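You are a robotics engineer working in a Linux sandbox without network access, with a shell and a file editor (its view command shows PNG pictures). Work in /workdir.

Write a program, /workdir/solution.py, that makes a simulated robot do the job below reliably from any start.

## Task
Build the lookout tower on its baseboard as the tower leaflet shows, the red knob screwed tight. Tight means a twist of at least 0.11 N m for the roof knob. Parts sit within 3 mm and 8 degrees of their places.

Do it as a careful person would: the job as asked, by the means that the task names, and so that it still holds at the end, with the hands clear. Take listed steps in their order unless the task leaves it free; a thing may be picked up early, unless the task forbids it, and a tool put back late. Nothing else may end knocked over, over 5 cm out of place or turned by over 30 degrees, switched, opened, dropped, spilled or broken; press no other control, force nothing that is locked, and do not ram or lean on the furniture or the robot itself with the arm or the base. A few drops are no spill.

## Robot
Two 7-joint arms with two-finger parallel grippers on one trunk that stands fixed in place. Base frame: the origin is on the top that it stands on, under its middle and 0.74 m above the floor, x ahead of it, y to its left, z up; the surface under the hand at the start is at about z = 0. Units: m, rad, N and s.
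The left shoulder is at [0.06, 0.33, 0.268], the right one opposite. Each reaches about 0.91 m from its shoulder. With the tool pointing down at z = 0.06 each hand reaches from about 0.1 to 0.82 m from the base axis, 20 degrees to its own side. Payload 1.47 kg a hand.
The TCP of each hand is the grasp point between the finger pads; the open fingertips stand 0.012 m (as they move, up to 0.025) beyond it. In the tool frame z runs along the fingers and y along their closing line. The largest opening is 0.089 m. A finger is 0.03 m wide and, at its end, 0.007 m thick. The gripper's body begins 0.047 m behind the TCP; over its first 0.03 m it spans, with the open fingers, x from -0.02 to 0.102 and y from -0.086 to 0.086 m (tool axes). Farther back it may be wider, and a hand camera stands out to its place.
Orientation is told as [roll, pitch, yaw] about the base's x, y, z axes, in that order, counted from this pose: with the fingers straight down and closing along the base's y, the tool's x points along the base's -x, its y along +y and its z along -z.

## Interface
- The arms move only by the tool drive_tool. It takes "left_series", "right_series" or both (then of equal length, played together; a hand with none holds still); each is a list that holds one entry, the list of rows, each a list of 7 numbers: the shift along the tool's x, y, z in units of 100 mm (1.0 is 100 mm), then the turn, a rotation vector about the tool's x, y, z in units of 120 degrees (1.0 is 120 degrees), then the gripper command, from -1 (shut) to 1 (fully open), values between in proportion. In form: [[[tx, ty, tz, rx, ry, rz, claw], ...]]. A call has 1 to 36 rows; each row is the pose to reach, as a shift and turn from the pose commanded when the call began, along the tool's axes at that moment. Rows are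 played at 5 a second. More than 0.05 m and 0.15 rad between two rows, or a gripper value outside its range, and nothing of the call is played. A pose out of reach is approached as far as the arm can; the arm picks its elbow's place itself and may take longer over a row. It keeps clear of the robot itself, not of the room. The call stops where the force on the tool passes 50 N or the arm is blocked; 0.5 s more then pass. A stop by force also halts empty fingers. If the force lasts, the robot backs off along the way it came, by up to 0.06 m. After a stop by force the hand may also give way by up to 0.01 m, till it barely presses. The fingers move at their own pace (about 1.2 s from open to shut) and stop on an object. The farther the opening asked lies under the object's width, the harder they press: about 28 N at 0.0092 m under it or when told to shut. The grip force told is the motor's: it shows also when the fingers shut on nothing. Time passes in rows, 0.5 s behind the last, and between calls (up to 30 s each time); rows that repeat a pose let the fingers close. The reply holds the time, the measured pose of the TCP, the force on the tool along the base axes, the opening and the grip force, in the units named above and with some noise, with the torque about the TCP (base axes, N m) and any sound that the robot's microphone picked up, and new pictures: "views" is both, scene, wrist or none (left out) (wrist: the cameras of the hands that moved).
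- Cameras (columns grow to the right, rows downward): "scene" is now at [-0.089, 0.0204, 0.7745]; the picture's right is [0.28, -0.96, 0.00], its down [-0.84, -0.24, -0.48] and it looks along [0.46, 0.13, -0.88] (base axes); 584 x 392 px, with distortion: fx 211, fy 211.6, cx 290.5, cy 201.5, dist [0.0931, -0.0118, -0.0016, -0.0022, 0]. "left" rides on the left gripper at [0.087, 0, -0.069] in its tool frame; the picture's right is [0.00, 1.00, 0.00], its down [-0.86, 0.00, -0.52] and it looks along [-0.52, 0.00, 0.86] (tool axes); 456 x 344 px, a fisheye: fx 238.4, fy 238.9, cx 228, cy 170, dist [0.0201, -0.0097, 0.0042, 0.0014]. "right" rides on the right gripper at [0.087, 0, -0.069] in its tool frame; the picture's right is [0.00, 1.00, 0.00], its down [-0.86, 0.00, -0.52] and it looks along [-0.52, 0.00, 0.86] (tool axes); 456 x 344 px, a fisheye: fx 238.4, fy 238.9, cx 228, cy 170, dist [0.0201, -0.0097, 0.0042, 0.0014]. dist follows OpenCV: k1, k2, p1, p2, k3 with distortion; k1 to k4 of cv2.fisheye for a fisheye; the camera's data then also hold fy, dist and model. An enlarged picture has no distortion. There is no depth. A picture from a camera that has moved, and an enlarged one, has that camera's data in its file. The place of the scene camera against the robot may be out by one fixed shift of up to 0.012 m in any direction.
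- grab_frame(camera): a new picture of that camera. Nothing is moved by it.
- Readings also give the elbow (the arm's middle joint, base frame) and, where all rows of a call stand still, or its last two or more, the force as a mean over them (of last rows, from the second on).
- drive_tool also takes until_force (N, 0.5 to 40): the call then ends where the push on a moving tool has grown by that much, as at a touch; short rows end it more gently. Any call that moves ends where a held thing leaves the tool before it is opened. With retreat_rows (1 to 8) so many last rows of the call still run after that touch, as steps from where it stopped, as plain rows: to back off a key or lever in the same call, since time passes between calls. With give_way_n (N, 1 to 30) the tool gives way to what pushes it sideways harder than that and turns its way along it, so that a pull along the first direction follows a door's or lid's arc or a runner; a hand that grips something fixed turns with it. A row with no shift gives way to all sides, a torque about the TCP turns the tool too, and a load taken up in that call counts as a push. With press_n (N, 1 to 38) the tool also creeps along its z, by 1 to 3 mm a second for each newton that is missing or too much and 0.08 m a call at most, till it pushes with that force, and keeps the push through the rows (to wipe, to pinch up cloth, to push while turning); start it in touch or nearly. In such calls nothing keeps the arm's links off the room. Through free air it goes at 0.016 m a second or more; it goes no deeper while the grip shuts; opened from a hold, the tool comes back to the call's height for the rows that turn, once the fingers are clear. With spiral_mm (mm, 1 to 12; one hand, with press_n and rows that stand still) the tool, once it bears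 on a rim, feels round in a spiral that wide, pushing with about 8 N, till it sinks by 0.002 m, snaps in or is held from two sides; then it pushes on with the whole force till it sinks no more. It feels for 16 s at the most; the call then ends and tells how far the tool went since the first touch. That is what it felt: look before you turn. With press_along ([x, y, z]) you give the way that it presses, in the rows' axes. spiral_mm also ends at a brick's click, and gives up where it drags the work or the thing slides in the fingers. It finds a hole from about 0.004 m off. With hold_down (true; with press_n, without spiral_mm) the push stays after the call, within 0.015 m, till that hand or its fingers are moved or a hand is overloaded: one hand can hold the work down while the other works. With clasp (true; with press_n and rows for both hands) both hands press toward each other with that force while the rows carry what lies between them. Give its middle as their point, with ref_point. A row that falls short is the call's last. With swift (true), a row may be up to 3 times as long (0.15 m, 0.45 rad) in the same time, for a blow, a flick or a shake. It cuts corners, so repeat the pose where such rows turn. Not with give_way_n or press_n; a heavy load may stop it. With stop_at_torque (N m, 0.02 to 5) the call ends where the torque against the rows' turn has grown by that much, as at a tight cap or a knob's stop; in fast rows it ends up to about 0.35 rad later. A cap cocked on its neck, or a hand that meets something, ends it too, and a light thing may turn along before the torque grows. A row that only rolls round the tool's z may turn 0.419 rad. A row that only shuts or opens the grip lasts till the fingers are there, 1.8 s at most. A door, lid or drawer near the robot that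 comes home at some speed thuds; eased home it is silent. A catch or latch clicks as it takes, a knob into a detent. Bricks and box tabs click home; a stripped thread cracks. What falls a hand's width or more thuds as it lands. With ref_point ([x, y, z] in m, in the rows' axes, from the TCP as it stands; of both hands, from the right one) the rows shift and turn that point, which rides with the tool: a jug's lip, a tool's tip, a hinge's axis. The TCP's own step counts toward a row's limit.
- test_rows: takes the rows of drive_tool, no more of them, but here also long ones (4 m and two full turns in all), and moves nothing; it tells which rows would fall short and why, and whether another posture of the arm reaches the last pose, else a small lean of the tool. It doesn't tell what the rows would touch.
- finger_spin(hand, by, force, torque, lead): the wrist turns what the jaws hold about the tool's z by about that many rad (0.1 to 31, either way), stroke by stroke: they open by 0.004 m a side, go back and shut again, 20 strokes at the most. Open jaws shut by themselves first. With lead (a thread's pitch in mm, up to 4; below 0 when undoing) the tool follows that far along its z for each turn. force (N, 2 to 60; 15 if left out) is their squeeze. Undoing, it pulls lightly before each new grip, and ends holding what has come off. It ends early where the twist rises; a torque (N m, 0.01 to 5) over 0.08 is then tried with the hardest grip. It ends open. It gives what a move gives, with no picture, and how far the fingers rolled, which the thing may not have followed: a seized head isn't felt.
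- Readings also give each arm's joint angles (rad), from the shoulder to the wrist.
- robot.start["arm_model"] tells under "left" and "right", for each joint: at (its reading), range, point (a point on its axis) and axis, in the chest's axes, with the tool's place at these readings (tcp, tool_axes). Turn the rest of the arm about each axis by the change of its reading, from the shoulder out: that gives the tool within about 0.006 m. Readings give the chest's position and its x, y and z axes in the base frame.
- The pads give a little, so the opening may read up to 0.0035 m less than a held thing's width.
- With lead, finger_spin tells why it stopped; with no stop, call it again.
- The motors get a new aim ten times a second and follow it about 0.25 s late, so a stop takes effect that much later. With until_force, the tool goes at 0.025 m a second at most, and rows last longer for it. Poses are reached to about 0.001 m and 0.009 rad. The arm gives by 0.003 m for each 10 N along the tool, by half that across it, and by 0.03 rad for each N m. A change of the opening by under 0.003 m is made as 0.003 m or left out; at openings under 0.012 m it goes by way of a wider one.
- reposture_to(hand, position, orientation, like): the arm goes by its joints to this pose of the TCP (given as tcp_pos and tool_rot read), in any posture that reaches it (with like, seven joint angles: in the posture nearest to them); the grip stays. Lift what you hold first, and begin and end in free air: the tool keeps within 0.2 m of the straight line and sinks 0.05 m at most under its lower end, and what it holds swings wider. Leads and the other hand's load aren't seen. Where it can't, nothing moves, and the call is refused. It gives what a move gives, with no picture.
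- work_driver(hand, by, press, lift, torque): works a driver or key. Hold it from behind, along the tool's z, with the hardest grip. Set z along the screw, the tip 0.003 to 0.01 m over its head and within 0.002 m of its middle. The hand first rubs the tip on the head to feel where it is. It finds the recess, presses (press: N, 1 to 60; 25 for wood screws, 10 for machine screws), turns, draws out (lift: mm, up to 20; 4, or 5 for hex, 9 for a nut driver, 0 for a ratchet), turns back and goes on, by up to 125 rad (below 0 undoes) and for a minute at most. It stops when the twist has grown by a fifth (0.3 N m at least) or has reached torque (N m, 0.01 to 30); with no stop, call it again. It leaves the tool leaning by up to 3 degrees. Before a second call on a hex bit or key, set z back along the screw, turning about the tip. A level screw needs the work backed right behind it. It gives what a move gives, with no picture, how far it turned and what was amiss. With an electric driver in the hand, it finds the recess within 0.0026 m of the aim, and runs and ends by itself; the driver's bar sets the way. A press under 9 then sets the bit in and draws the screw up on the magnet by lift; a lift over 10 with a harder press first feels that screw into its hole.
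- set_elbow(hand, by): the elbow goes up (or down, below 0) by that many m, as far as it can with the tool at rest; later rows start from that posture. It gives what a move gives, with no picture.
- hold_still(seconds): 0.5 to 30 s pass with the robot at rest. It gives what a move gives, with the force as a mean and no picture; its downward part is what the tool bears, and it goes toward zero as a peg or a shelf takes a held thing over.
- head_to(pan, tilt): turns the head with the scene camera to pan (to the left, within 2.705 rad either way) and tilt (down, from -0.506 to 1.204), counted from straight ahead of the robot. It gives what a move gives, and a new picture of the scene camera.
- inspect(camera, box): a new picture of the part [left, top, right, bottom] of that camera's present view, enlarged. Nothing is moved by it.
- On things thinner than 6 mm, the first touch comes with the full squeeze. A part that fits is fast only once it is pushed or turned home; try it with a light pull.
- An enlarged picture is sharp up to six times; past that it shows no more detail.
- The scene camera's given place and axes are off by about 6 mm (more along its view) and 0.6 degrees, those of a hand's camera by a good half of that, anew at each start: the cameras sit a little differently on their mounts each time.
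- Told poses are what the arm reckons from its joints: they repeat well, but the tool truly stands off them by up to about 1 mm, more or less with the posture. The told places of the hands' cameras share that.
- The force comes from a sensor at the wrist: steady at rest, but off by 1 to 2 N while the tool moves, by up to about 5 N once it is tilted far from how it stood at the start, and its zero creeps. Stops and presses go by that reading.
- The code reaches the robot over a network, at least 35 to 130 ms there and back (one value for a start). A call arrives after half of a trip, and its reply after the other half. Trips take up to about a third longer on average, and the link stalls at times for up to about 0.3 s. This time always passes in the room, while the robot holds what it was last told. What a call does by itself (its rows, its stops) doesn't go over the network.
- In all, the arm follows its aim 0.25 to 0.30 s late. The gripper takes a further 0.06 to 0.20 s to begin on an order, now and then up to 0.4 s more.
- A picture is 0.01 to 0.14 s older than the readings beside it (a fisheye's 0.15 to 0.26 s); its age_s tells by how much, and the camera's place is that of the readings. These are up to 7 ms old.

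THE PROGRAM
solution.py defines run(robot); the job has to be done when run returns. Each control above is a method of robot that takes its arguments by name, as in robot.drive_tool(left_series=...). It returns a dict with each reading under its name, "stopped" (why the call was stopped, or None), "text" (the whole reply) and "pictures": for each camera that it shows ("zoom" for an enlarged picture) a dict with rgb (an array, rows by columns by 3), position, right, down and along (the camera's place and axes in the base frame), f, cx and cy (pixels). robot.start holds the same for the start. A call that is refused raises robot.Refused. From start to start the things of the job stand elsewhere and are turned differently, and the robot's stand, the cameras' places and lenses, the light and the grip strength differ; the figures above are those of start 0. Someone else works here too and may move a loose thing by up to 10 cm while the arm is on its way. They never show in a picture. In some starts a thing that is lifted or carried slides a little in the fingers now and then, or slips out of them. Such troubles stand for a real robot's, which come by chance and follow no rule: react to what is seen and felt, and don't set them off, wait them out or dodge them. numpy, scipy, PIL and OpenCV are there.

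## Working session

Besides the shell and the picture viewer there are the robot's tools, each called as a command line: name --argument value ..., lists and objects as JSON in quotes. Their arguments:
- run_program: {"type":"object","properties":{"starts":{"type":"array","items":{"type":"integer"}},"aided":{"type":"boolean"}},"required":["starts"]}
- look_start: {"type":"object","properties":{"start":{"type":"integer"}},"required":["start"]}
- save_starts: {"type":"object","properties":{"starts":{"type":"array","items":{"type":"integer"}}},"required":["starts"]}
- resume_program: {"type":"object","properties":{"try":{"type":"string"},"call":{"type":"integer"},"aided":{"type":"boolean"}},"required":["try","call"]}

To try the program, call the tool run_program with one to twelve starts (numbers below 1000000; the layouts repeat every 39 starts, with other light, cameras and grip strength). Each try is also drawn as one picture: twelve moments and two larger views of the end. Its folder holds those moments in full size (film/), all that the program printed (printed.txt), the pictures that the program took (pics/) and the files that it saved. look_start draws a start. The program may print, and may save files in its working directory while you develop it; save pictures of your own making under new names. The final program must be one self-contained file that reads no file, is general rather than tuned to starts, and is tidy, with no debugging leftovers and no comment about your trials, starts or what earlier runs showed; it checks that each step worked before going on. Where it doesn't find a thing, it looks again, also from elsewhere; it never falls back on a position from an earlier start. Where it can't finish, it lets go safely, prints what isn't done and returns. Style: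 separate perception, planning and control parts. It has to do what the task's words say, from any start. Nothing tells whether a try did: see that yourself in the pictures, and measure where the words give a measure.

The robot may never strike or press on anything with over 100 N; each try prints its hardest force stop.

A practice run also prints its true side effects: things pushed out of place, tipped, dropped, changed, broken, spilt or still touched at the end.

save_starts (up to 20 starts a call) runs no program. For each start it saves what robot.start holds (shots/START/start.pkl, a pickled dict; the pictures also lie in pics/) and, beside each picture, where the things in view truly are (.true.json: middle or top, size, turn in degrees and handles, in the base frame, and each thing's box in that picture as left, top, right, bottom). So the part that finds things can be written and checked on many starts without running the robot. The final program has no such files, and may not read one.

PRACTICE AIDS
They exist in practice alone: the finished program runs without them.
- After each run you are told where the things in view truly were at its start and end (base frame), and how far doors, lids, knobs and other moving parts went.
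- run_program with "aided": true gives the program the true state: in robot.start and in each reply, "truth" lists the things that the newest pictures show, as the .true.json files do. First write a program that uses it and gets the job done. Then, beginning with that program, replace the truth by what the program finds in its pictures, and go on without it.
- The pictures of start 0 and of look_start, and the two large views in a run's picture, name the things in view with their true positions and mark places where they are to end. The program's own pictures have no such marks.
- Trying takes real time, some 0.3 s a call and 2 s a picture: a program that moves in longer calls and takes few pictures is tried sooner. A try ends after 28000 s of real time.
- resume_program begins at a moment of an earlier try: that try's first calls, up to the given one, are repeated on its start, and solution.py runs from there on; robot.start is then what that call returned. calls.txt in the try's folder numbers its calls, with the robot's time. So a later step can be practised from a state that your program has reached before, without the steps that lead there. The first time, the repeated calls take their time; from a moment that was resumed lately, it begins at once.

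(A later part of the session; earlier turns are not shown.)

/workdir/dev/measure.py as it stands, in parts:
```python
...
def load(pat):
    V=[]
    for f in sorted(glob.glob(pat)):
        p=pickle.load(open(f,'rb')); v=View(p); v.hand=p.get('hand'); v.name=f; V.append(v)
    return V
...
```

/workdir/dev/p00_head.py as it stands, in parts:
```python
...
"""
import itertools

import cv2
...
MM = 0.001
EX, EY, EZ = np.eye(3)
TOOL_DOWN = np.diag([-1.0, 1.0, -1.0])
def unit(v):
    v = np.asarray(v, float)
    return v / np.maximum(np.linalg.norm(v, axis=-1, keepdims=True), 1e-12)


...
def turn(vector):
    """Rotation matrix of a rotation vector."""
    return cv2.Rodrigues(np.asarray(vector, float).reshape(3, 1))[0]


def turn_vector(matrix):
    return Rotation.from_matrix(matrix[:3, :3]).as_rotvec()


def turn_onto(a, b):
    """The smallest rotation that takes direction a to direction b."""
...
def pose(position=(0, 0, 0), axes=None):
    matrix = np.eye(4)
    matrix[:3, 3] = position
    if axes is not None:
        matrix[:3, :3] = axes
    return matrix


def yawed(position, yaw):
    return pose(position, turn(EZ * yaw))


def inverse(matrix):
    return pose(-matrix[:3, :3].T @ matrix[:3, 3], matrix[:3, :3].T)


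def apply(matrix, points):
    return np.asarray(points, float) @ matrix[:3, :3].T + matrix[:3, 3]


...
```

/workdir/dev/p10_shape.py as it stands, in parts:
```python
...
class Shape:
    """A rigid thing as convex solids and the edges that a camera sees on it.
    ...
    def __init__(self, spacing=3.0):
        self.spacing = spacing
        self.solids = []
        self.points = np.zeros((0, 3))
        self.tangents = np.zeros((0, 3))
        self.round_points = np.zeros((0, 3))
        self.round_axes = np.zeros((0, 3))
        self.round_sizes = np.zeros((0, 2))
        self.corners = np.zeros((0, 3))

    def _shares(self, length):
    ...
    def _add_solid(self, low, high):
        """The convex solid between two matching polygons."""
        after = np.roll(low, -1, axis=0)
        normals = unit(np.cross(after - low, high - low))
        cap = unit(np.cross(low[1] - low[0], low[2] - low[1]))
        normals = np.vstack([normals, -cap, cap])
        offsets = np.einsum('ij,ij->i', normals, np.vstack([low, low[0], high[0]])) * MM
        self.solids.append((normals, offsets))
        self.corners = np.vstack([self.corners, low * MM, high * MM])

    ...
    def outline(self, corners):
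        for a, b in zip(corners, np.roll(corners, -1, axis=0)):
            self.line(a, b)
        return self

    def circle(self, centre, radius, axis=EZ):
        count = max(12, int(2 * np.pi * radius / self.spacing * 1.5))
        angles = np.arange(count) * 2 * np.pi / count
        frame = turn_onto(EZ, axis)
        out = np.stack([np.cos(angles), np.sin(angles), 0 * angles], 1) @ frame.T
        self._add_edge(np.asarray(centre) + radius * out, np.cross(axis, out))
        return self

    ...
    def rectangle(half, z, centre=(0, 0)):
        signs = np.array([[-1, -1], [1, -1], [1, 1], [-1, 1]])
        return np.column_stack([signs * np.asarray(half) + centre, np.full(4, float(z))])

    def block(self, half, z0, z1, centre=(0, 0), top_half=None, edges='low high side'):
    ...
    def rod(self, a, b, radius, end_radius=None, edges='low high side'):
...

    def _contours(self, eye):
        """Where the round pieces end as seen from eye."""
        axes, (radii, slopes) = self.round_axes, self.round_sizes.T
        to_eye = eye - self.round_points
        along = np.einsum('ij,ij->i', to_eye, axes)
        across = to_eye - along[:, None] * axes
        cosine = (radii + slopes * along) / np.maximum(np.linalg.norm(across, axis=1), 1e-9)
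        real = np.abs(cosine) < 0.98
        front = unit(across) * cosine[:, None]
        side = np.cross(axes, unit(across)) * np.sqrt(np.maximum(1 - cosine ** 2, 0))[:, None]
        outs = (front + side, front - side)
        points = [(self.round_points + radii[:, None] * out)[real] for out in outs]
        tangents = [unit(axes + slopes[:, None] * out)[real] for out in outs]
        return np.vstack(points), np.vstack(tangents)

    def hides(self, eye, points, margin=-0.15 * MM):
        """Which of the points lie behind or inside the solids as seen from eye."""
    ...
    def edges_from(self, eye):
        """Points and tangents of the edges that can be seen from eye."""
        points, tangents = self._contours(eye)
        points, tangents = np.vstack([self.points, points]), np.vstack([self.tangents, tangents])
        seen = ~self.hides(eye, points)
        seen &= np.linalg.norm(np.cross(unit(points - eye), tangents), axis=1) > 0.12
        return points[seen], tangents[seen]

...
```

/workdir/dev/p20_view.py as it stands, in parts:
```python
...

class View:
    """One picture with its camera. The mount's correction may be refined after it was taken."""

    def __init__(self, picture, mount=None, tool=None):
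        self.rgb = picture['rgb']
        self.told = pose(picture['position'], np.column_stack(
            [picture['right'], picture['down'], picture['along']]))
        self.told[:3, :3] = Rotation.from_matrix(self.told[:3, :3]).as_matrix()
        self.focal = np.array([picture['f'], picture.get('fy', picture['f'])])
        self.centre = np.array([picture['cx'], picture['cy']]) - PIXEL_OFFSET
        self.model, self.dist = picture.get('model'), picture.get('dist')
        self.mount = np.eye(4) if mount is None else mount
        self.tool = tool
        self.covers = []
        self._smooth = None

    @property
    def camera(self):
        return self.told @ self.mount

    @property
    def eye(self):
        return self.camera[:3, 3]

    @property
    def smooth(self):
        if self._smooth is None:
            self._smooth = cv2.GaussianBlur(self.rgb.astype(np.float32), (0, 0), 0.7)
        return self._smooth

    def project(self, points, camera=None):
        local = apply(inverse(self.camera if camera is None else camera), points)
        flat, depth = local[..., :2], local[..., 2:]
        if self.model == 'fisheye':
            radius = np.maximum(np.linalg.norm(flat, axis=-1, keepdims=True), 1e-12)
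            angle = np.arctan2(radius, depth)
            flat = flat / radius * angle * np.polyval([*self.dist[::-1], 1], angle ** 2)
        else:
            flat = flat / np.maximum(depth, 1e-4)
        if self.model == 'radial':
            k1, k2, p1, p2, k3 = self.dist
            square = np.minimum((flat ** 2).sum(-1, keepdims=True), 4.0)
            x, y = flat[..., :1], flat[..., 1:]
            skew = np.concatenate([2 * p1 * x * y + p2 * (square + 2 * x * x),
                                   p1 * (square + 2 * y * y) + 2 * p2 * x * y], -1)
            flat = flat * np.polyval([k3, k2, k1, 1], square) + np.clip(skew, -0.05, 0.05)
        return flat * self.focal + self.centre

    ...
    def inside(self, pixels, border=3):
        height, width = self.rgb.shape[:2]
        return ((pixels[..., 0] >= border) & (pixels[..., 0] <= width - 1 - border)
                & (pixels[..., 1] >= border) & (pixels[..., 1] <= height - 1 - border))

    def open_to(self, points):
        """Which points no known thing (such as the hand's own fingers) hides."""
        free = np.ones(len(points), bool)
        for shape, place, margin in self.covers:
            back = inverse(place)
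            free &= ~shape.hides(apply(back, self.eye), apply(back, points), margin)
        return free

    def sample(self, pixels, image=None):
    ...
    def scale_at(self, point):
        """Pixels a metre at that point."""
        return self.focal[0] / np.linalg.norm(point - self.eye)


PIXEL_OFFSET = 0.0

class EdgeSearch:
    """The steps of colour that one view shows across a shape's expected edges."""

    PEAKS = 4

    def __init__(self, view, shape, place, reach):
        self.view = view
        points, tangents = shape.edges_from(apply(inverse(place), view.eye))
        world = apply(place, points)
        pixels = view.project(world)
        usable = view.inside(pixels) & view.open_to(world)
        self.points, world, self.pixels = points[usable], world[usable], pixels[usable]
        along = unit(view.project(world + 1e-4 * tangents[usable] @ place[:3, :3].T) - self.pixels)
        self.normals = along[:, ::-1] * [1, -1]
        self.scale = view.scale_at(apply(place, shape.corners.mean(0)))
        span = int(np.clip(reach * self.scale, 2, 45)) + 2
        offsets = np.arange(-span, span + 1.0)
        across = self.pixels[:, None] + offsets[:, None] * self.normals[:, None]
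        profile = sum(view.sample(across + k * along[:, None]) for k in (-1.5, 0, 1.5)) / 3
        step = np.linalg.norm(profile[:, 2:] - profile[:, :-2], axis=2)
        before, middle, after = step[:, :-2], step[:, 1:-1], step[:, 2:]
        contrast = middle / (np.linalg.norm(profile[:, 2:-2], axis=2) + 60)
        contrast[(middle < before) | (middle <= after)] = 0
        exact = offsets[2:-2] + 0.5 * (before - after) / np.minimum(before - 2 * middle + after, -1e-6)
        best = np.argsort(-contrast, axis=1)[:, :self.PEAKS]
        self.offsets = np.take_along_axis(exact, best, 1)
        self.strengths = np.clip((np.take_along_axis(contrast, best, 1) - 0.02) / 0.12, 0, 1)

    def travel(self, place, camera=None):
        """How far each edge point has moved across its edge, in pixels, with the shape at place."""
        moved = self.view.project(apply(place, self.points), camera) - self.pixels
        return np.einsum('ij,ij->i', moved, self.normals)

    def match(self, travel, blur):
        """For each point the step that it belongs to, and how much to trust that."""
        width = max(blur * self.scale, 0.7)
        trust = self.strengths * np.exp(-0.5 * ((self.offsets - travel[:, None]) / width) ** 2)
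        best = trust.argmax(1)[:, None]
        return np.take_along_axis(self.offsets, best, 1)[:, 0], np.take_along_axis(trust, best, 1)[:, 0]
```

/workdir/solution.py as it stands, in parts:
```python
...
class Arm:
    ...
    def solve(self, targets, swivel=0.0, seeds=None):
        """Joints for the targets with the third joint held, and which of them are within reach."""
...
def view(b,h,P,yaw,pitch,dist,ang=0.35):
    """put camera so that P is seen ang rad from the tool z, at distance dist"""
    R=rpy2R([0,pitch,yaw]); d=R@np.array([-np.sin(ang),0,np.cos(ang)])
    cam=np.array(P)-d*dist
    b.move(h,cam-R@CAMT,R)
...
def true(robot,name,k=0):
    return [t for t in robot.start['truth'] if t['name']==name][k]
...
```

View /tmp/m.png

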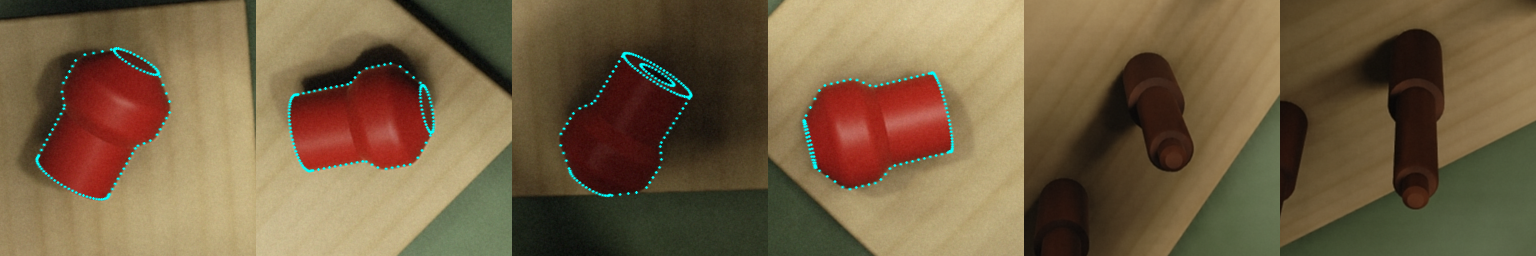

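```bash
cd /workdir/dev
python3 - <<'E'
s=open('p10_shape.py').read()
s=s.replace('''    def _contours(self, eye):''','''    def add(self, other, place):
        """Takes over another shape that stands at place (in metres) in this one."""
        rotation = place[:3, :3]
        for normals, offsets in other.solids:
            self.solids.append((normals @ rotation.T, offsets + normals @ rotation.T @ place[:3, 3]))
        self.pieces += [apply(place, piece) for piece in other.pieces]
        self.points = np.vstack([self.points, apply(place, other.points)])
        self.tangents = np.vstack([self.tangents, other.tangents @ rotation.T])
        self.round_points = np.vstack([self.round_points, apply(place, other.round_points)])
        self.round_axes = np.vstack([self.round_axes, other.round_axes @ rotation.T])
        self.round_sizes = np.vstack([self.round_sizes, other.round_sizes])
        return self

    @functools.cached_property
    def corners(self):
        return np.vstack(self.pieces)

    @functools.cached_property
    def bounds(self):
        return np.array([self.corners.min(0), self.corners.max(0)])

    @property
    def middle(self):
        return self.bounds.mean(0)

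    @property
    def radius(self):
        return float(np.linalg.norm(self.corners - self.middle, axis=1).max())

    @functools.cached_property
    def skin(self):
        """Points about 6 mm apart on the edges and round faces."""
        rings = [self.round_points + self.round_sizes[:, :1] * unit(np.cross(self.round_axes, direction))
                 for direction in unit([[1, 0.1, 0.2], [0.1, 1, 0.2], [-1, -0.1, -0.2], [-0.1, -1, -0.2]])]
        points = np.vstack([self.corners, self.points, *rings])
        return points[np.unique(np.round(points / (6 * MM)), axis=0, return_index=True)[1]]

    def _contours(self, eye):''')
s=s.replace("        self.corners = np.zeros((0, 3))\n","").replace("        self.solids = []\n","        self.solids = []\n        self.pieces = []\n")
s=s.replace("        self.corners = np.vstack([self.corners, low * MM, high * MM])","        self.pieces.append(np.vstack([low, high]) * MM)")
open('p10_shape.py','w').write(s)
s=open('p00_head.py').read()
s=s.replace("import itertools\n","import functools\nimport itertools\n")
open('p00_head.py','w').write(s)
E
cat > p15_parts.py <<'E'

QUADRANTS = ((-1, -1), (1, -1), (1, 1), (-1, 1))
LEG_SPREAD = 36
TOWER_AXIS = 15
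BOARD_TOP = 20
LEG_SHOULDER = 50
LEG_TOP = 105
DECK = 12
ROOM_HEIGHT = 44
ROOF_HEIGHT = 36
SCREW_TOP = 104.5
PARTS_BOARD_TOP = 9
MAX_OPENING = 0.089


def fingertip(width):
    """How far the fingertips stand beyond the TCP; the fingers swing forward as they shut."""
    return np.sqrt(0.055 ** 2 - (width / 2 - 0.009) ** 2) - 0.030


def finger_knee(width):
    """Where the finger's linkage stands out farthest, sideways and along the tool, in mm."""
    return np.interp(width, [0.014, 0.04, 0.089], [51, 61, 79]), np.interp(width, [0.014, 0.04, 0.089], [-44, -51, -70])


@functools.lru_cache(maxsize=None)
def gripper_balls(width_mm):
    """Centres and radii of balls that fill the gripper at that opening, in the tool's frame."""
    half, tip = width_mm / 2, fingertip(width_mm * MM) / MM
    knee = np.array([0, *finger_knee(width_mm * MM)])
    root = np.array([0, half + 10, tip - 45])
    finger = [(x, half + 3.5, tip - back, 3.5) for x in (-11.5, -4, 4, 11.5) for back in (3.5, 10, 17, 24, 31, 38)]
    finger += [(x, half + y, tip - 0.5, 0.5) for x in (-14.5, -7, 0, 7, 14.5) for y in (0.5, 6.5)]
    finger += [(x, half + 9.5, tip - back, 5) for x in (-7, 0, 7) for back in (12, 20, 28, 36)]
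    finger += [(*(root + (knee - root) * share), 10) for share in (0, 0.25, 0.5, 0.75, 1)]
    finger += [(x, half + 6, tip - 48, 7) for x in (-9, 9)] + [(0, (knee[1] + 50) / 2, (knee[2] - 85) / 2, 11)]
    body = [(x, y, -53, 6) for x in (-14, 0, 14) for y in (-39, -26, -13, 0, 13, 26, 39)]
    body += [(0, y, -74, 27) for y in (-27, 0, 27)] + [(0, y, -102, 32) for y in (-22, 22)]
    body += [(0, y, -135, 38) for y in (-15, 15)] + [(88, 0, -80, 21), (58, 0, -102, 12)]
    balls = np.array(finger + [(x, -y, z, r) for x, y, z, r in finger] + body) * MM
    return balls[:, :3], balls[:, 3]


@functools.lru_cache(maxsize=None)
def gripper_shape(width_mm):
    """What of the gripper its own camera can see."""
    half, tip = width_mm / 2, fingertip(width_mm * MM) / MM
    knee_y, knee_z = finger_knee(width_mm * MM)
    shape = Shape().block((27, 55), -90, -45, edges='')
    for side in (-1, 1):
        shape.block((15.5, 3.5), tip - 45, tip, (0, side * (half + 3.5)), edges='')
        shape.block((13, 7), tip - 50, tip - 7, (0, side * (half + 7.5)), edges='')
        shape.rod((0, side * (half + 12), tip - 48), (0, side * knee_y, knee_z), 17, edges='')
        shape.rod((0, side * (half + 8), tip - 50), (0, side * 20, -76), 16, edges='')
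    return shape


class Grasp:
    """The tool's pose in a part's frame, and the opening at which the pads touch."""

    def __init__(self, centre, width, lean=0.0, depth=18.0, aside=0.0, swing=0.0, cost=0.0, fits=False):
        axes = turn(EZ * np.radians(swing)) @ turn(EY * np.radians(lean)) @ TOOL_DOWN
        self.width = width * MM
        self.centre = np.asarray(centre, float) * MM
        self.tool = pose(self.centre + axes @ [-aside * MM, 0, depth * MM - fingertip(self.width)], axes)
        self.cost = cost
        self.fits = fits


class Part:
    """A kind of part: its shape, its colour, how often it repeats about its axis, how to hold it.

    Grasps with `fits` are good for putting the part on the tower; the others only for turning it over.
    `rests` are the tilts in degrees at which it can lie on a flat top.
    """

    def __init__(self, name, shape, colour, symmetry, grasps=(), rests=(0,)):
        self.name, self.shape, self.colour, self.symmetry = name, shape, colour, symmetry
        self.grasps, self.rests = list(grasps), rests
        self.round = symmetry == 0

    @property
    def turns(self):
        count = self.symmetry or 24
        return np.array([yawed((0, 0, 0), 2 * np.pi * k / count) for k in range(count)])

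    def resting(self, spot, yaw, tilt, facing=0.0):
        """Its pose with its middle over spot and its lowest point at spot's height."""
        axes = turn(EZ * yaw) @ turn(EX * np.radians(tilt)) @ turn(EZ * facing)
        middle = axes @ self.shape.middle
        return pose(np.asarray(spot) - [middle[0], middle[1], (self.shape.corners @ axes.T)[:, 2].min()], axes)


def make_baseboard():
    shape = Shape().block((74.45, 84.42), 0, 18.6, edges='high').block((74, 84), 18.6, BOARD_TOP - 0.3, top_half=(72, 82), edges='')
    for a, b in QUADRANTS:
        x, y = a * LEG_SPREAD, TOWER_AXIS + b * LEG_SPREAD
        shape.rod((x, y, BOARD_TOP), (x, y, 33.9), 3.85, edges='high side')
    for x in (-13, 13):
        shape.rod((x, -52.9, BOARD_TOP), (x, -52.9, 29.8), 3.7, edges='high side')
    return Part('baseboard', shape, 'grey', 1)


def make_leg():
    shape = Shape(2.5).rod((0, 0, 0), (0, 0, LEG_SHOULDER), 10)
    shape.rod((0, 0, LEG_SHOULDER), (0, 0, LEG_TOP), 7, edges='high side')
    shape.rod((0, 0, LEG_TOP), (0, 0, 114.5), 4, edges='high side')
    grasps = [Grasp((0, 0, 80), 14, lean, cost=abs(lean) / 30, fits=True) for lean in (0, 15, -15, 30)]
    grasps += [Grasp((0, 0, 80), 14, lean, depth) for lean in (45, 60, 75, 90, -30, -45) for depth in (3, 6, 14)]
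    grasps += [Grasp((0, 0, 30), 20, lean, depth, cost=0.3) for lean in (60, 75, 90, 105, -75, -90) for depth in (4, 7)]
    return Part('leg', shape, 'brown', 0, grasps, (0, 90))


def make_frame():
    shape = Shape()
    for k in range(4):
        shape.add(Shape().block((49, 12), 0, 10, (0, 37), edges=''), yawed((0, 0, 0), k * np.pi / 2))
    for half in (49, 25):
        low, high = Shape.rectangle((half, half), 0), Shape.rectangle((half, half), 10)
        shape.outline(low).outline(high)
    for a, b in QUADRANTS:
        shape.circle((a * LEG_SPREAD, b * LEG_SPREAD, 10), 7.6)
    grasps = [Grasp((0, 37, 5), 24, 0, depth, swing=swing, cost=cost, fits=True)
              for swing in (0, 180) for depth, cost in ((3.5, 0), (2.5, 0.3))]
    return Part('brace frame', shape, 'rust', 4, grasps)


def make_platform():
    shape = Shape().block((55, 55), 0, DECK).block((5.76, 5.76), DECK, 91.5)
    shape.rod((0, 0, 91.5), (0, 0, 101), 4.6, edges='side').rod((0, 0, 101), (0, 0, SCREW_TOP), 4.6, 3.05, edges='high side')
    for a, b in QUADRANTS:
        shape.circle((a * LEG_SPREAD, b * LEG_SPREAD, DECK), 4.55)
    grasps = [Grasp((0, 0, 60), 11.5, lean, cost=abs(lean) / 30, fits=True) for lean in (0, 15, 30, -15)]
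    grasps += [Grasp((0, 0, 70), 11.5, lean, depth) for lean in (45, 60, 75, -45) for depth in (6, 14)]
    return Part('platform', shape, 'orange', 4, grasps, (0, 116))


def make_room():
    shape = Shape().block((28, 28), 0, ROOM_HEIGHT)
    shape.outline(Shape.rectangle((6.45, 6.45), ROOM_HEIGHT)).outline(Shape.rectangle((6.45, 6.45), 0))
    for k, side in itertools.product(range(4), (-1, 1)):
        window = np.array([[28, side * y, z] for y, z in ((3.3, 22), (20.8, 22), (20.8, 37), (3.3, 37))])
        shape.outline(window @ turn(EZ * k * np.pi / 2).T)
    grasps = [Grasp((0, 0, 36), 56, 0, 7, fits=True)]
    grasps += [Grasp((0, 0, 30), 56, lean, 10, cost=lean / 30, fits=True) for lean in (30, 45)]
    grasps += [Grasp((0, 0, 22), 56, lean, 4) for lean in (45, 60, 75, 105, 120, 135, -30, -120, -150)]
    return Part('lookout room', shape, 'white', 4, grasps, (0, 90, 180))


def make_roof():
    shape = Shape().block((42, 42), 0, 4, edges='low high').block((42, 42), 4, 22.2, top_half=(14, 14), edges='side')
    shape.block((14, 14), 22.2, ROOF_HEIGHT).outline(Shape.rectangle((6.33, 6.33), ROOF_HEIGHT))
    grasps = [Grasp((0, 0, 30), 28, 0, 6.5, fits=True), Grasp((0, 0, 31), 28, 15, 3.5, cost=0.7, fits=True)]
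    return Part('roof', shape, 'green', 4, grasps)


def make_knob():
    shape = Shape(1.5).rod((0, 0, 0), (0, 0, 15), 10, edges='low side').circle((0, 0, 0), 4.9)
    shape.rod((0, 0, 15), (0, 0, 19), 10, 13, edges='side').rod((0, 0, 19), (0, 0, 27), 13, edges='side')
    shape.rod((0, 0, 27), (0, 0, 33), 13, 6, edges='high side')
    grasps = [Grasp((0, 0, 23), 26, 0, 13, fits=True)]
    grasps += [Grasp((0, 0, 23), 26, lean, depth, aside, cost=(9 - depth) / 8 + abs(aside) / 30)
               for lean in (0, 15, 30, 40, 50, 60, 70, 80, 90, 105, 120, 135, 150, -30, -80, -105, -120, -135)
               for depth in (9, 7.5, 6, 4.5) for aside in (-6, -3, 0, 3, 6)]
    return Part('knob', shape, 'red', 0, grasps, (0, 81, 180))


def make_ladder():
    shape = Shape().block((24.9, 9), 0, 15.9)
    for x in (-17, 17):
        shape.block((2.9, 4.6), 15.9, 135.5, (x, 0), edges='high side')
    for z in np.arange(6) * 18.95 + 32.7:
        shape.rod((-14.1, 0, z), (14.1, 0, z), 2.45, edges='side')
    grasps = [Grasp((0, 0, 128), 40, 0, 6, swing=90, cost=0.6, fits=True)]
    grasps += [Grasp((0, 0, height), 40, lean, depth, swing=90, cost=cost, fits=True) for lean, height, depth, cost in
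               ((15, 118, 8, 0.2), (30, 112, 8, 0.0), (30, 100, 4, 0.1), (45, 100, 4, 0.3), (-15, 118, 8, 0.4))]
    grasps += [Grasp((0, 0, height), 40, lean, depth, swing=90, cost=(12 - depth) / 30)
               for lean in (0, 15, 30, 45, 60, 75, 90, -15, -30, -45, -60) for height in (105, 75) for depth in (12, 4, 1)]
    grasps += [Grasp((0, 0, 8), 50, lean, 3, swing=90, cost=0.6) for lean in (60, 75, 90, 105, -75, -90)]
    grasps += [Grasp((17, 0, height), 9, lean, 9, cost=0.6) for lean in (0, 30, 45, 60, 75, 90, -30, -45, -60) for height in (110, 75)]
    return Part('ladder', shape, 'wood', 2, grasps, (0, 92))


def make_boards():
    plain = Shape(8).block((130, 140), 0, PARTS_BOARD_TOP, edges='high')
    trestle = Shape(8).add(plain, np.eye(4))
    for x in (-75, -25):
        trestle.block((4, 60), PARTS_BOARD_TOP, 17, (x, 50), edges='')
    for x, y, top in [(x, -90, 24) for x in (-93, -31, 31, 93)] + [(x, 45.5, 20) for x in (65, 91)]:
        trestle.rod((x, y, PARTS_BOARD_TOP), (x, y, top), 4, edges='')
    return Part('lookout board', plain, 'wood', 2), Part('trestle board', trestle, 'wood', 1)


def make_leaflet():
    shape = Shape(8).block((96.5, 210), 0, 265, top_half=(2, 210), edges='')
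    shape.outline(np.array([[-96.5, -210, 1], [-96.5, 210, 1], [-2, 210, 265], [-2, -210, 265]]))
    return Part('leaflet', shape, 'white', 1)


BASEBOARD, LEG, FRAME, PLATFORM = make_baseboard(), make_leg(), make_frame(), make_platform()
ROOM, ROOF, KNOB, LADDER = make_room(), make_roof(), make_knob(), make_ladder()
LOOKOUT_BOARD, TRESTLE_BOARD = make_boards()
LEAFLET = make_leaflet()

E
python3 - <<'E'
s=open('p20_view.py').read()
a=s.index('class View:'); b=s.index('    @property\n    def camera')
s=s[:a]+'''class Camera:
    """What is learnt about one camera while the program runs."""

    def __init__(self):
        self.mount = np.eye(4)
        self.table_tint = None


class View:
    """One picture with its camera's data, and the known things that stand in its way."""

    def __init__(self, picture, device, covers=()):
        self.rgb = picture['rgb']
        axes = np.column_stack([picture['right'], picture['down'], picture['along']])
        self.told = pose(picture['position'], Rotation.from_matrix(axes).as_matrix())
        self.focal = np.array([picture['f'], picture.get('fy', picture['f'])])
        self.centre = np.array([picture['cx'], picture['cy']]) - PIXEL_OFFSET
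        self.model, self.dist = picture.get('model'), picture.get('dist')
        self.device = device
        self.covers = list(covers)

'''+s[b:]
s=s.replace("self.told @ self.mount","self.told @ self.device.mount")
s=s.replace('''    @property
    def smooth(self):
        if self._smooth is None:
            self._smooth = cv2.GaussianBlur(self.rgb.astype(np.float32), (0, 0), 0.7)
        return self._smooth
''','''    @functools.cached_property
    def smooth(self):
        return cv2.GaussianBlur(self.rgb.astype(np.float32), (0, 0), 0.7)

    @functools.cached_property
    def tint(self):
        """Per pixel: red and blue against green as logarithms, and the logarithm of the brightness."""
        logs = np.log(cv2.GaussianBlur(self.rgb.astype(np.float32), (0, 0), 1.2) + 3)
        return np.dstack([logs[..., 0] - logs[..., 1], logs[..., 2] - logs[..., 1], logs.mean(2)])
''')
s=s.replace('''    def project(self, points, camera=None):
        local = apply(inverse(self.camera if camera is None else camera), points)''','''    def project(self, points):
        local = apply(inverse(self.camera), points)''')
s=s.replace('''    def open_to(self, points):
        """Which points no known thing (such as the hand's own fingers) hides."""
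        free = np.ones(len(points), bool)
        for shape, place, margin in self.covers:''','''    def open_to(self, points, covers=()):
        """Which points no known thing (such as the hand's own fingers) hides."""
        free = np.ones(len(points), bool)
        for shape, place, margin in [*self.covers, *covers]:''')
a=s.index('class EdgeSearch:')
s=s[:a]+'''class EdgeSearch:
    """The steps of colour that one view shows across a shape's expected edges."""

    PEAKS = 4

    def __init__(self, view, shape, place, reach, covers=()):
        self.view, self.camera = view, view.camera
        points, tangents = shape.edges_from(apply(inverse(place), view.eye))
        world = apply(place, points)
        pixels = view.project(world)
        usable = view.inside(pixels) & view.open_to(world, covers)
        self.share = usable.mean() if len(usable) else 0.0
        self.points, self.world, pixels = points[usable], world[usable], pixels[usable]
        motion = np.stack([view.project(self.world + 1e-4 * axis) - pixels for axis in np.eye(3)], 2) / 1e-4
        along = unit(np.einsum('nij,nj->ni', motion, tangents[usable] @ place[:3, :3].T))
        normals = along[:, ::-1] * [1, -1]
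        self.slopes = np.einsum('ni,nij->nj', normals, motion)
        self.scale = view.scale_at(apply(place, shape.middle))
        span = int(np.clip(reach * self.scale, 3, 45)) + 2
        offsets = np.arange(-span, span + 1.0)
        across = pixels[:, None] + offsets[:, None] * normals[:, None]
        profile = sum(view.sample(across + k * along[:, None]) for k in (-1.5, 0, 1.5)) / 3
        step = np.linalg.norm(profile[:, 2:] - profile[:, :-2], axis=2)
        before, middle, after = step[:, :-2], step[:, 1:-1], step[:, 2:]
        contrast = middle / (np.linalg.norm(profile[:, 2:-2], axis=2) + 60)
        contrast[(middle < before) | (middle <= after)] = 0
        exact = offsets[2:-2] + 0.5 * (before - after) / np.minimum(before - 2 * middle + after, -1e-6)
        best = np.argsort(-contrast, axis=1)[:, :self.PEAKS]
        self.offsets = np.take_along_axis(exact, best, 1)
        self.strengths = np.clip((np.take_along_axis(contrast, best, 1) - 0.02) / 0.12, 0, 1)

    def misses(self, place, blur):
        """For each edge point: how many pixels its step of colour lies off, and how much to trust that."""
        seen_as = self.camera @ inverse(self.view.camera) @ place
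        travel = np.einsum('ij,ij->i', apply(seen_as, self.points) - self.world, self.slopes)
        misses = self.offsets - travel[:, None]
        trust = self.strengths * np.exp(-0.5 * (misses / max(blur * self.scale, 0.8)) ** 2)
        best = trust.argmax(1)[:, None]
        return np.take_along_axis(misses, best, 1)[:, 0], np.take_along_axis(trust, best, 1)[:, 0]

    def rates(self, place, centre):
        """How each point's pixel follows a shift of the shape and a turn about centre."""
        return np.hstack([self.slopes, np.cross(apply(place, self.points) - centre, self.slopes)])

    def noise(self, blur):
        return max(2.0, blur * self.scale)


def nudged(place, step, centre):
    rotation = turn(step[3:])
    return pose(centre + step[:3] - rotation @ centre, rotation) @ place


def spread(shift_mm, turn_deg):
    """How far a pose may be off: three shifts and three turns."""
    return np.concatenate([np.broadcast_to(shift_mm, 3) * MM, np.radians(np.broadcast_to(turn_deg, 3))])


COARSE = tuple(np.array([3, 2, 1.3, 0.8, 0.5]) * MM)
FINE = tuple(np.array([1.2, 0.7, 0.4, 0.25]) * MM)
FREE = spread(10, 10)


def fit(shape, place, views, blurs=COARSE, doubt=FREE, axes=np.eye(3), covers=(), pivot=None):
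    """Moves the shape until its edges lie on those in the views. `doubt` is in the given axes."""
    start, pivot = place, shape.middle if pivot is None else pivot
    to_axes = np.kron(np.eye(2), axes.T) / doubt[:, None]
    stiffness = to_axes.T @ to_axes
    for blur in blurs:
        searches = [EdgeSearch(view, shape, place, 2.5 * blur, covers) for view in views]
        for _ in range(4):
            centre = apply(place, pivot)
            drift = np.concatenate([centre - apply(start, pivot), turn_vector(place @ inverse(start))])
            matrix, pull = stiffness.copy(), -stiffness @ drift
            for search in searches:
                misses, trust = search.misses(place, blur)
                rates = search.rates(place, centre)
                weighted = rates.T * trust / search.noise(blur) ** 2
                matrix += weighted @ rates
                pull += weighted @ misses
            place = nudged(place, np.linalg.solve(matrix, pull), centre)
    return place


def support(shape, place, views, covers=(), blur=0.6 * MM):
    """The share of the shape's visible edges that the views bear out."""
    searches = [EdgeSearch(view, shape, place, 3 * blur, covers) for view in views]
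    if sum(search.share for search in searches) < 0.15:
        return 0.0
    return float(np.concatenate([np.sqrt(search.misses(place, blur)[1]) for search in searches]).mean())


def calibrate(device, shape, place, views):
    """Finds how a hand's camera truly sits, together with the pose of a shape that lies flat on the table."""
    stiffness = np.concatenate([spread((20, 20, 0.5), (0.15, 0.15, 10)), spread(5, 0.5)]) ** -2.0
    for blur in np.array([6, 4, 3, 2, 1.3, 0.8, 0.5, 0.4]) * MM:
        searches = [EdgeSearch(view, shape, place, 2.5 * blur) for view in views]
        for _ in range(4):
            drift = np.concatenate([[0, 0, place[2, 3]], turn_vector(turn_onto(EZ, place[:3, 2])),
                                    device.mount[:3, 3], turn_vector(device.mount)])
            matrix, pull = np.diag(stiffness), -stiffness * drift
            for search in searches:
                misses, trust = search.misses(place, blur)
                camera = search.view.camera
                own = -search.rates(place, camera[:3, 3]) @ np.kron(np.eye(2), camera[:3, :3])
                rates = np.hstack([search.rates(place, place[:3, 3]), own])
                weighted = rates.T * trust / search.noise(blur) ** 2
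                matrix += weighted @ rates
                pull += weighted @ misses
            step = np.linalg.solve(matrix, pull)
            place = nudged(place, step[:6], place[:3, 3])
            device.mount = device.mount @ pose(step[6:9], turn(step[9:]))
    return place

'''
open('p20_view.py','w').write(s)
E
cat > p25_find.py <<'E'

TABLE_WIDTH = 1.2


def table_points(xs, ys, height=0.0):
    x, y = np.meshgrid(xs, ys, indexing='ij')
    return np.stack([x, y, np.full_like(x, height)], -1)


def learn_table_tint(view):
    """Notes how the green table looks to this camera: the commonest greenish tint on the table's plane."""
    pixels = view.project(table_points(np.arange(0.0, 0.48, 0.01), np.arange(-0.42, 0.52, 0.01)))
    tints = view.sample(pixels[view.inside(pixels)], view.tint)
    greenish = tints[(tints[:, 0] < -0.04) & (tints[:, 1] < -0.12) & (tints[:, 2] > np.log(25))]
    if len(greenish) < 50:
        return False
    near = np.linalg.norm(greenish[::3, None, :2] - greenish[None, :, :2], axis=2) < 0.06
    view.device.table_tint = np.median(greenish[near[near.sum(1).argmax()]], 0)
    return True


def find_table_sides(view):
    """The y of the table's right and left edges. A wall rises at the left one."""
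    ys = np.arange(-0.9, 0.9, 0.004)
    pixels = view.project(table_points(np.arange(-0.06, 0.5, 0.004), ys))
    tints = view.sample(pixels, view.tint) - view.device.table_tint
    green = view.inside(pixels) & (tints[..., 0] < 0.09) & (np.abs(tints[..., 1]) < 0.2) & (tints[..., 2] > -1.3)
    columns = ndimage.uniform_filter1d(green.sum(0).astype(float), 3)
    width, band = int(round(TABLE_WIDTH / 0.004)), 8
    kernel = np.concatenate([-np.ones(band), np.ones(band), np.zeros(width - 2 * band), np.ones(band), -np.ones(band)])
    right = ys[np.correlate(np.minimum(columns, 25), kernel, 'valid').argmax() + band] - 0.002
    return right, right + TABLE_WIDTH

E
cat > load.py <<'E'
import pickle,glob,sys,os,json,time
for _f in sorted(glob.glob('/workdir/dev/p[0-9]*.py')): exec(compile(open(_f).read(),_f,'exec'))
def things(s):
    out={}
    for c in ('scene','left','right'):
        for t in json.load(open(f'/workdir/shots/{s%39}/pics/000_{c}.true.json'))['things']: out[(t['name'],tuple(t['centre']))]=t
    return list(out.values())
def sheet(ims,cols,out='/tmp/m.png'):
    h=max(i.shape[0] for i in ims); w=max(i.shape[1] for i in ims)
    W=np.zeros((h*-(-len(ims)//cols),w*cols,3),np.uint8)
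    for k,i in enumerate(ims): W[h*(k//cols):h*(k//cols)+i.shape[0],w*(k%cols):w*(k%cols)+i.shape[1]]=i
    cv2.imwrite(out,W[:,:,::-1])
def draw(v,items,gamma=0.8,label=None,covers=()):
    im=np.ascontiguousarray((255*(v.rgb/255)**gamma).astype(np.uint8))
    for k,(S,T) in enumerate(items):
        P,_=S.edges_from(apply(inverse(T),v.eye)); W=apply(T,P); W=W[v.open_to(W,covers)]
        for u in v.project(W):
            if abs(u).max()<2000: cv2.circle(im,tuple(int(x*16) for x in u),11,[(0,255,255),(255,0,255),(255,255,0)][k%3],-1,cv2.LINE_AA,4)
    if label: cv2.putText(im,str(label),(3,12),0,0.45,(255,255,0))
    return im
E
cat > t_table.py <<'E'
from load import *
o=[]
for s in range(39):
    v=View(pickle.load(open(f'../shots/{s}/start.pkl','rb'))['pictures']['scene'],Camera())
    learn_table_tint(v); r,l=find_table_sides(v)
    t=things(s); st=[x['centre'][1] for x in t if x['name']=='steamer leaflet']
    o.append(f"{s}:{l:.3f}({l-st[0]:.3f})" if st else f"{s}:{l:.3f}")
print(' '.join(o))
E
python3 t_table.py
```

```text
0:0.766 1:0.650(0.365) 2:0.534(0.349) 3:0.646(0.361) 4:0.646(0.361) 5:0.570(0.385) 6:0.654(0.369) 7:0.730(0.345) 8:0.626(0.341) 9:0.546(0.361) 10:0.758 11:0.538(0.353) 12:0.638(0.353) 13:0.714(0.379) 14:0.678(0.393) 15:0.550(0.365) 16:0.542(0.357) 17:0.554(0.369) 18:0.690 19:0.654(0.369) 20:0.698(0.363) 21:0.762(0.377) 22:0.650(0.365) 23:0.758 24:0.666(0.381) 25:0.754 26:0.694(0.359) 27:0.642(0.357) 28:0.714 29:0.742(0.357) 30:0.566 31:0.554 32:0.670(0.385) 33:0.750 34:0.750 35:0.654(0.369) 36:0.662(0.377) 37:0.654(0.369) 38:0.674(0.339)
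```

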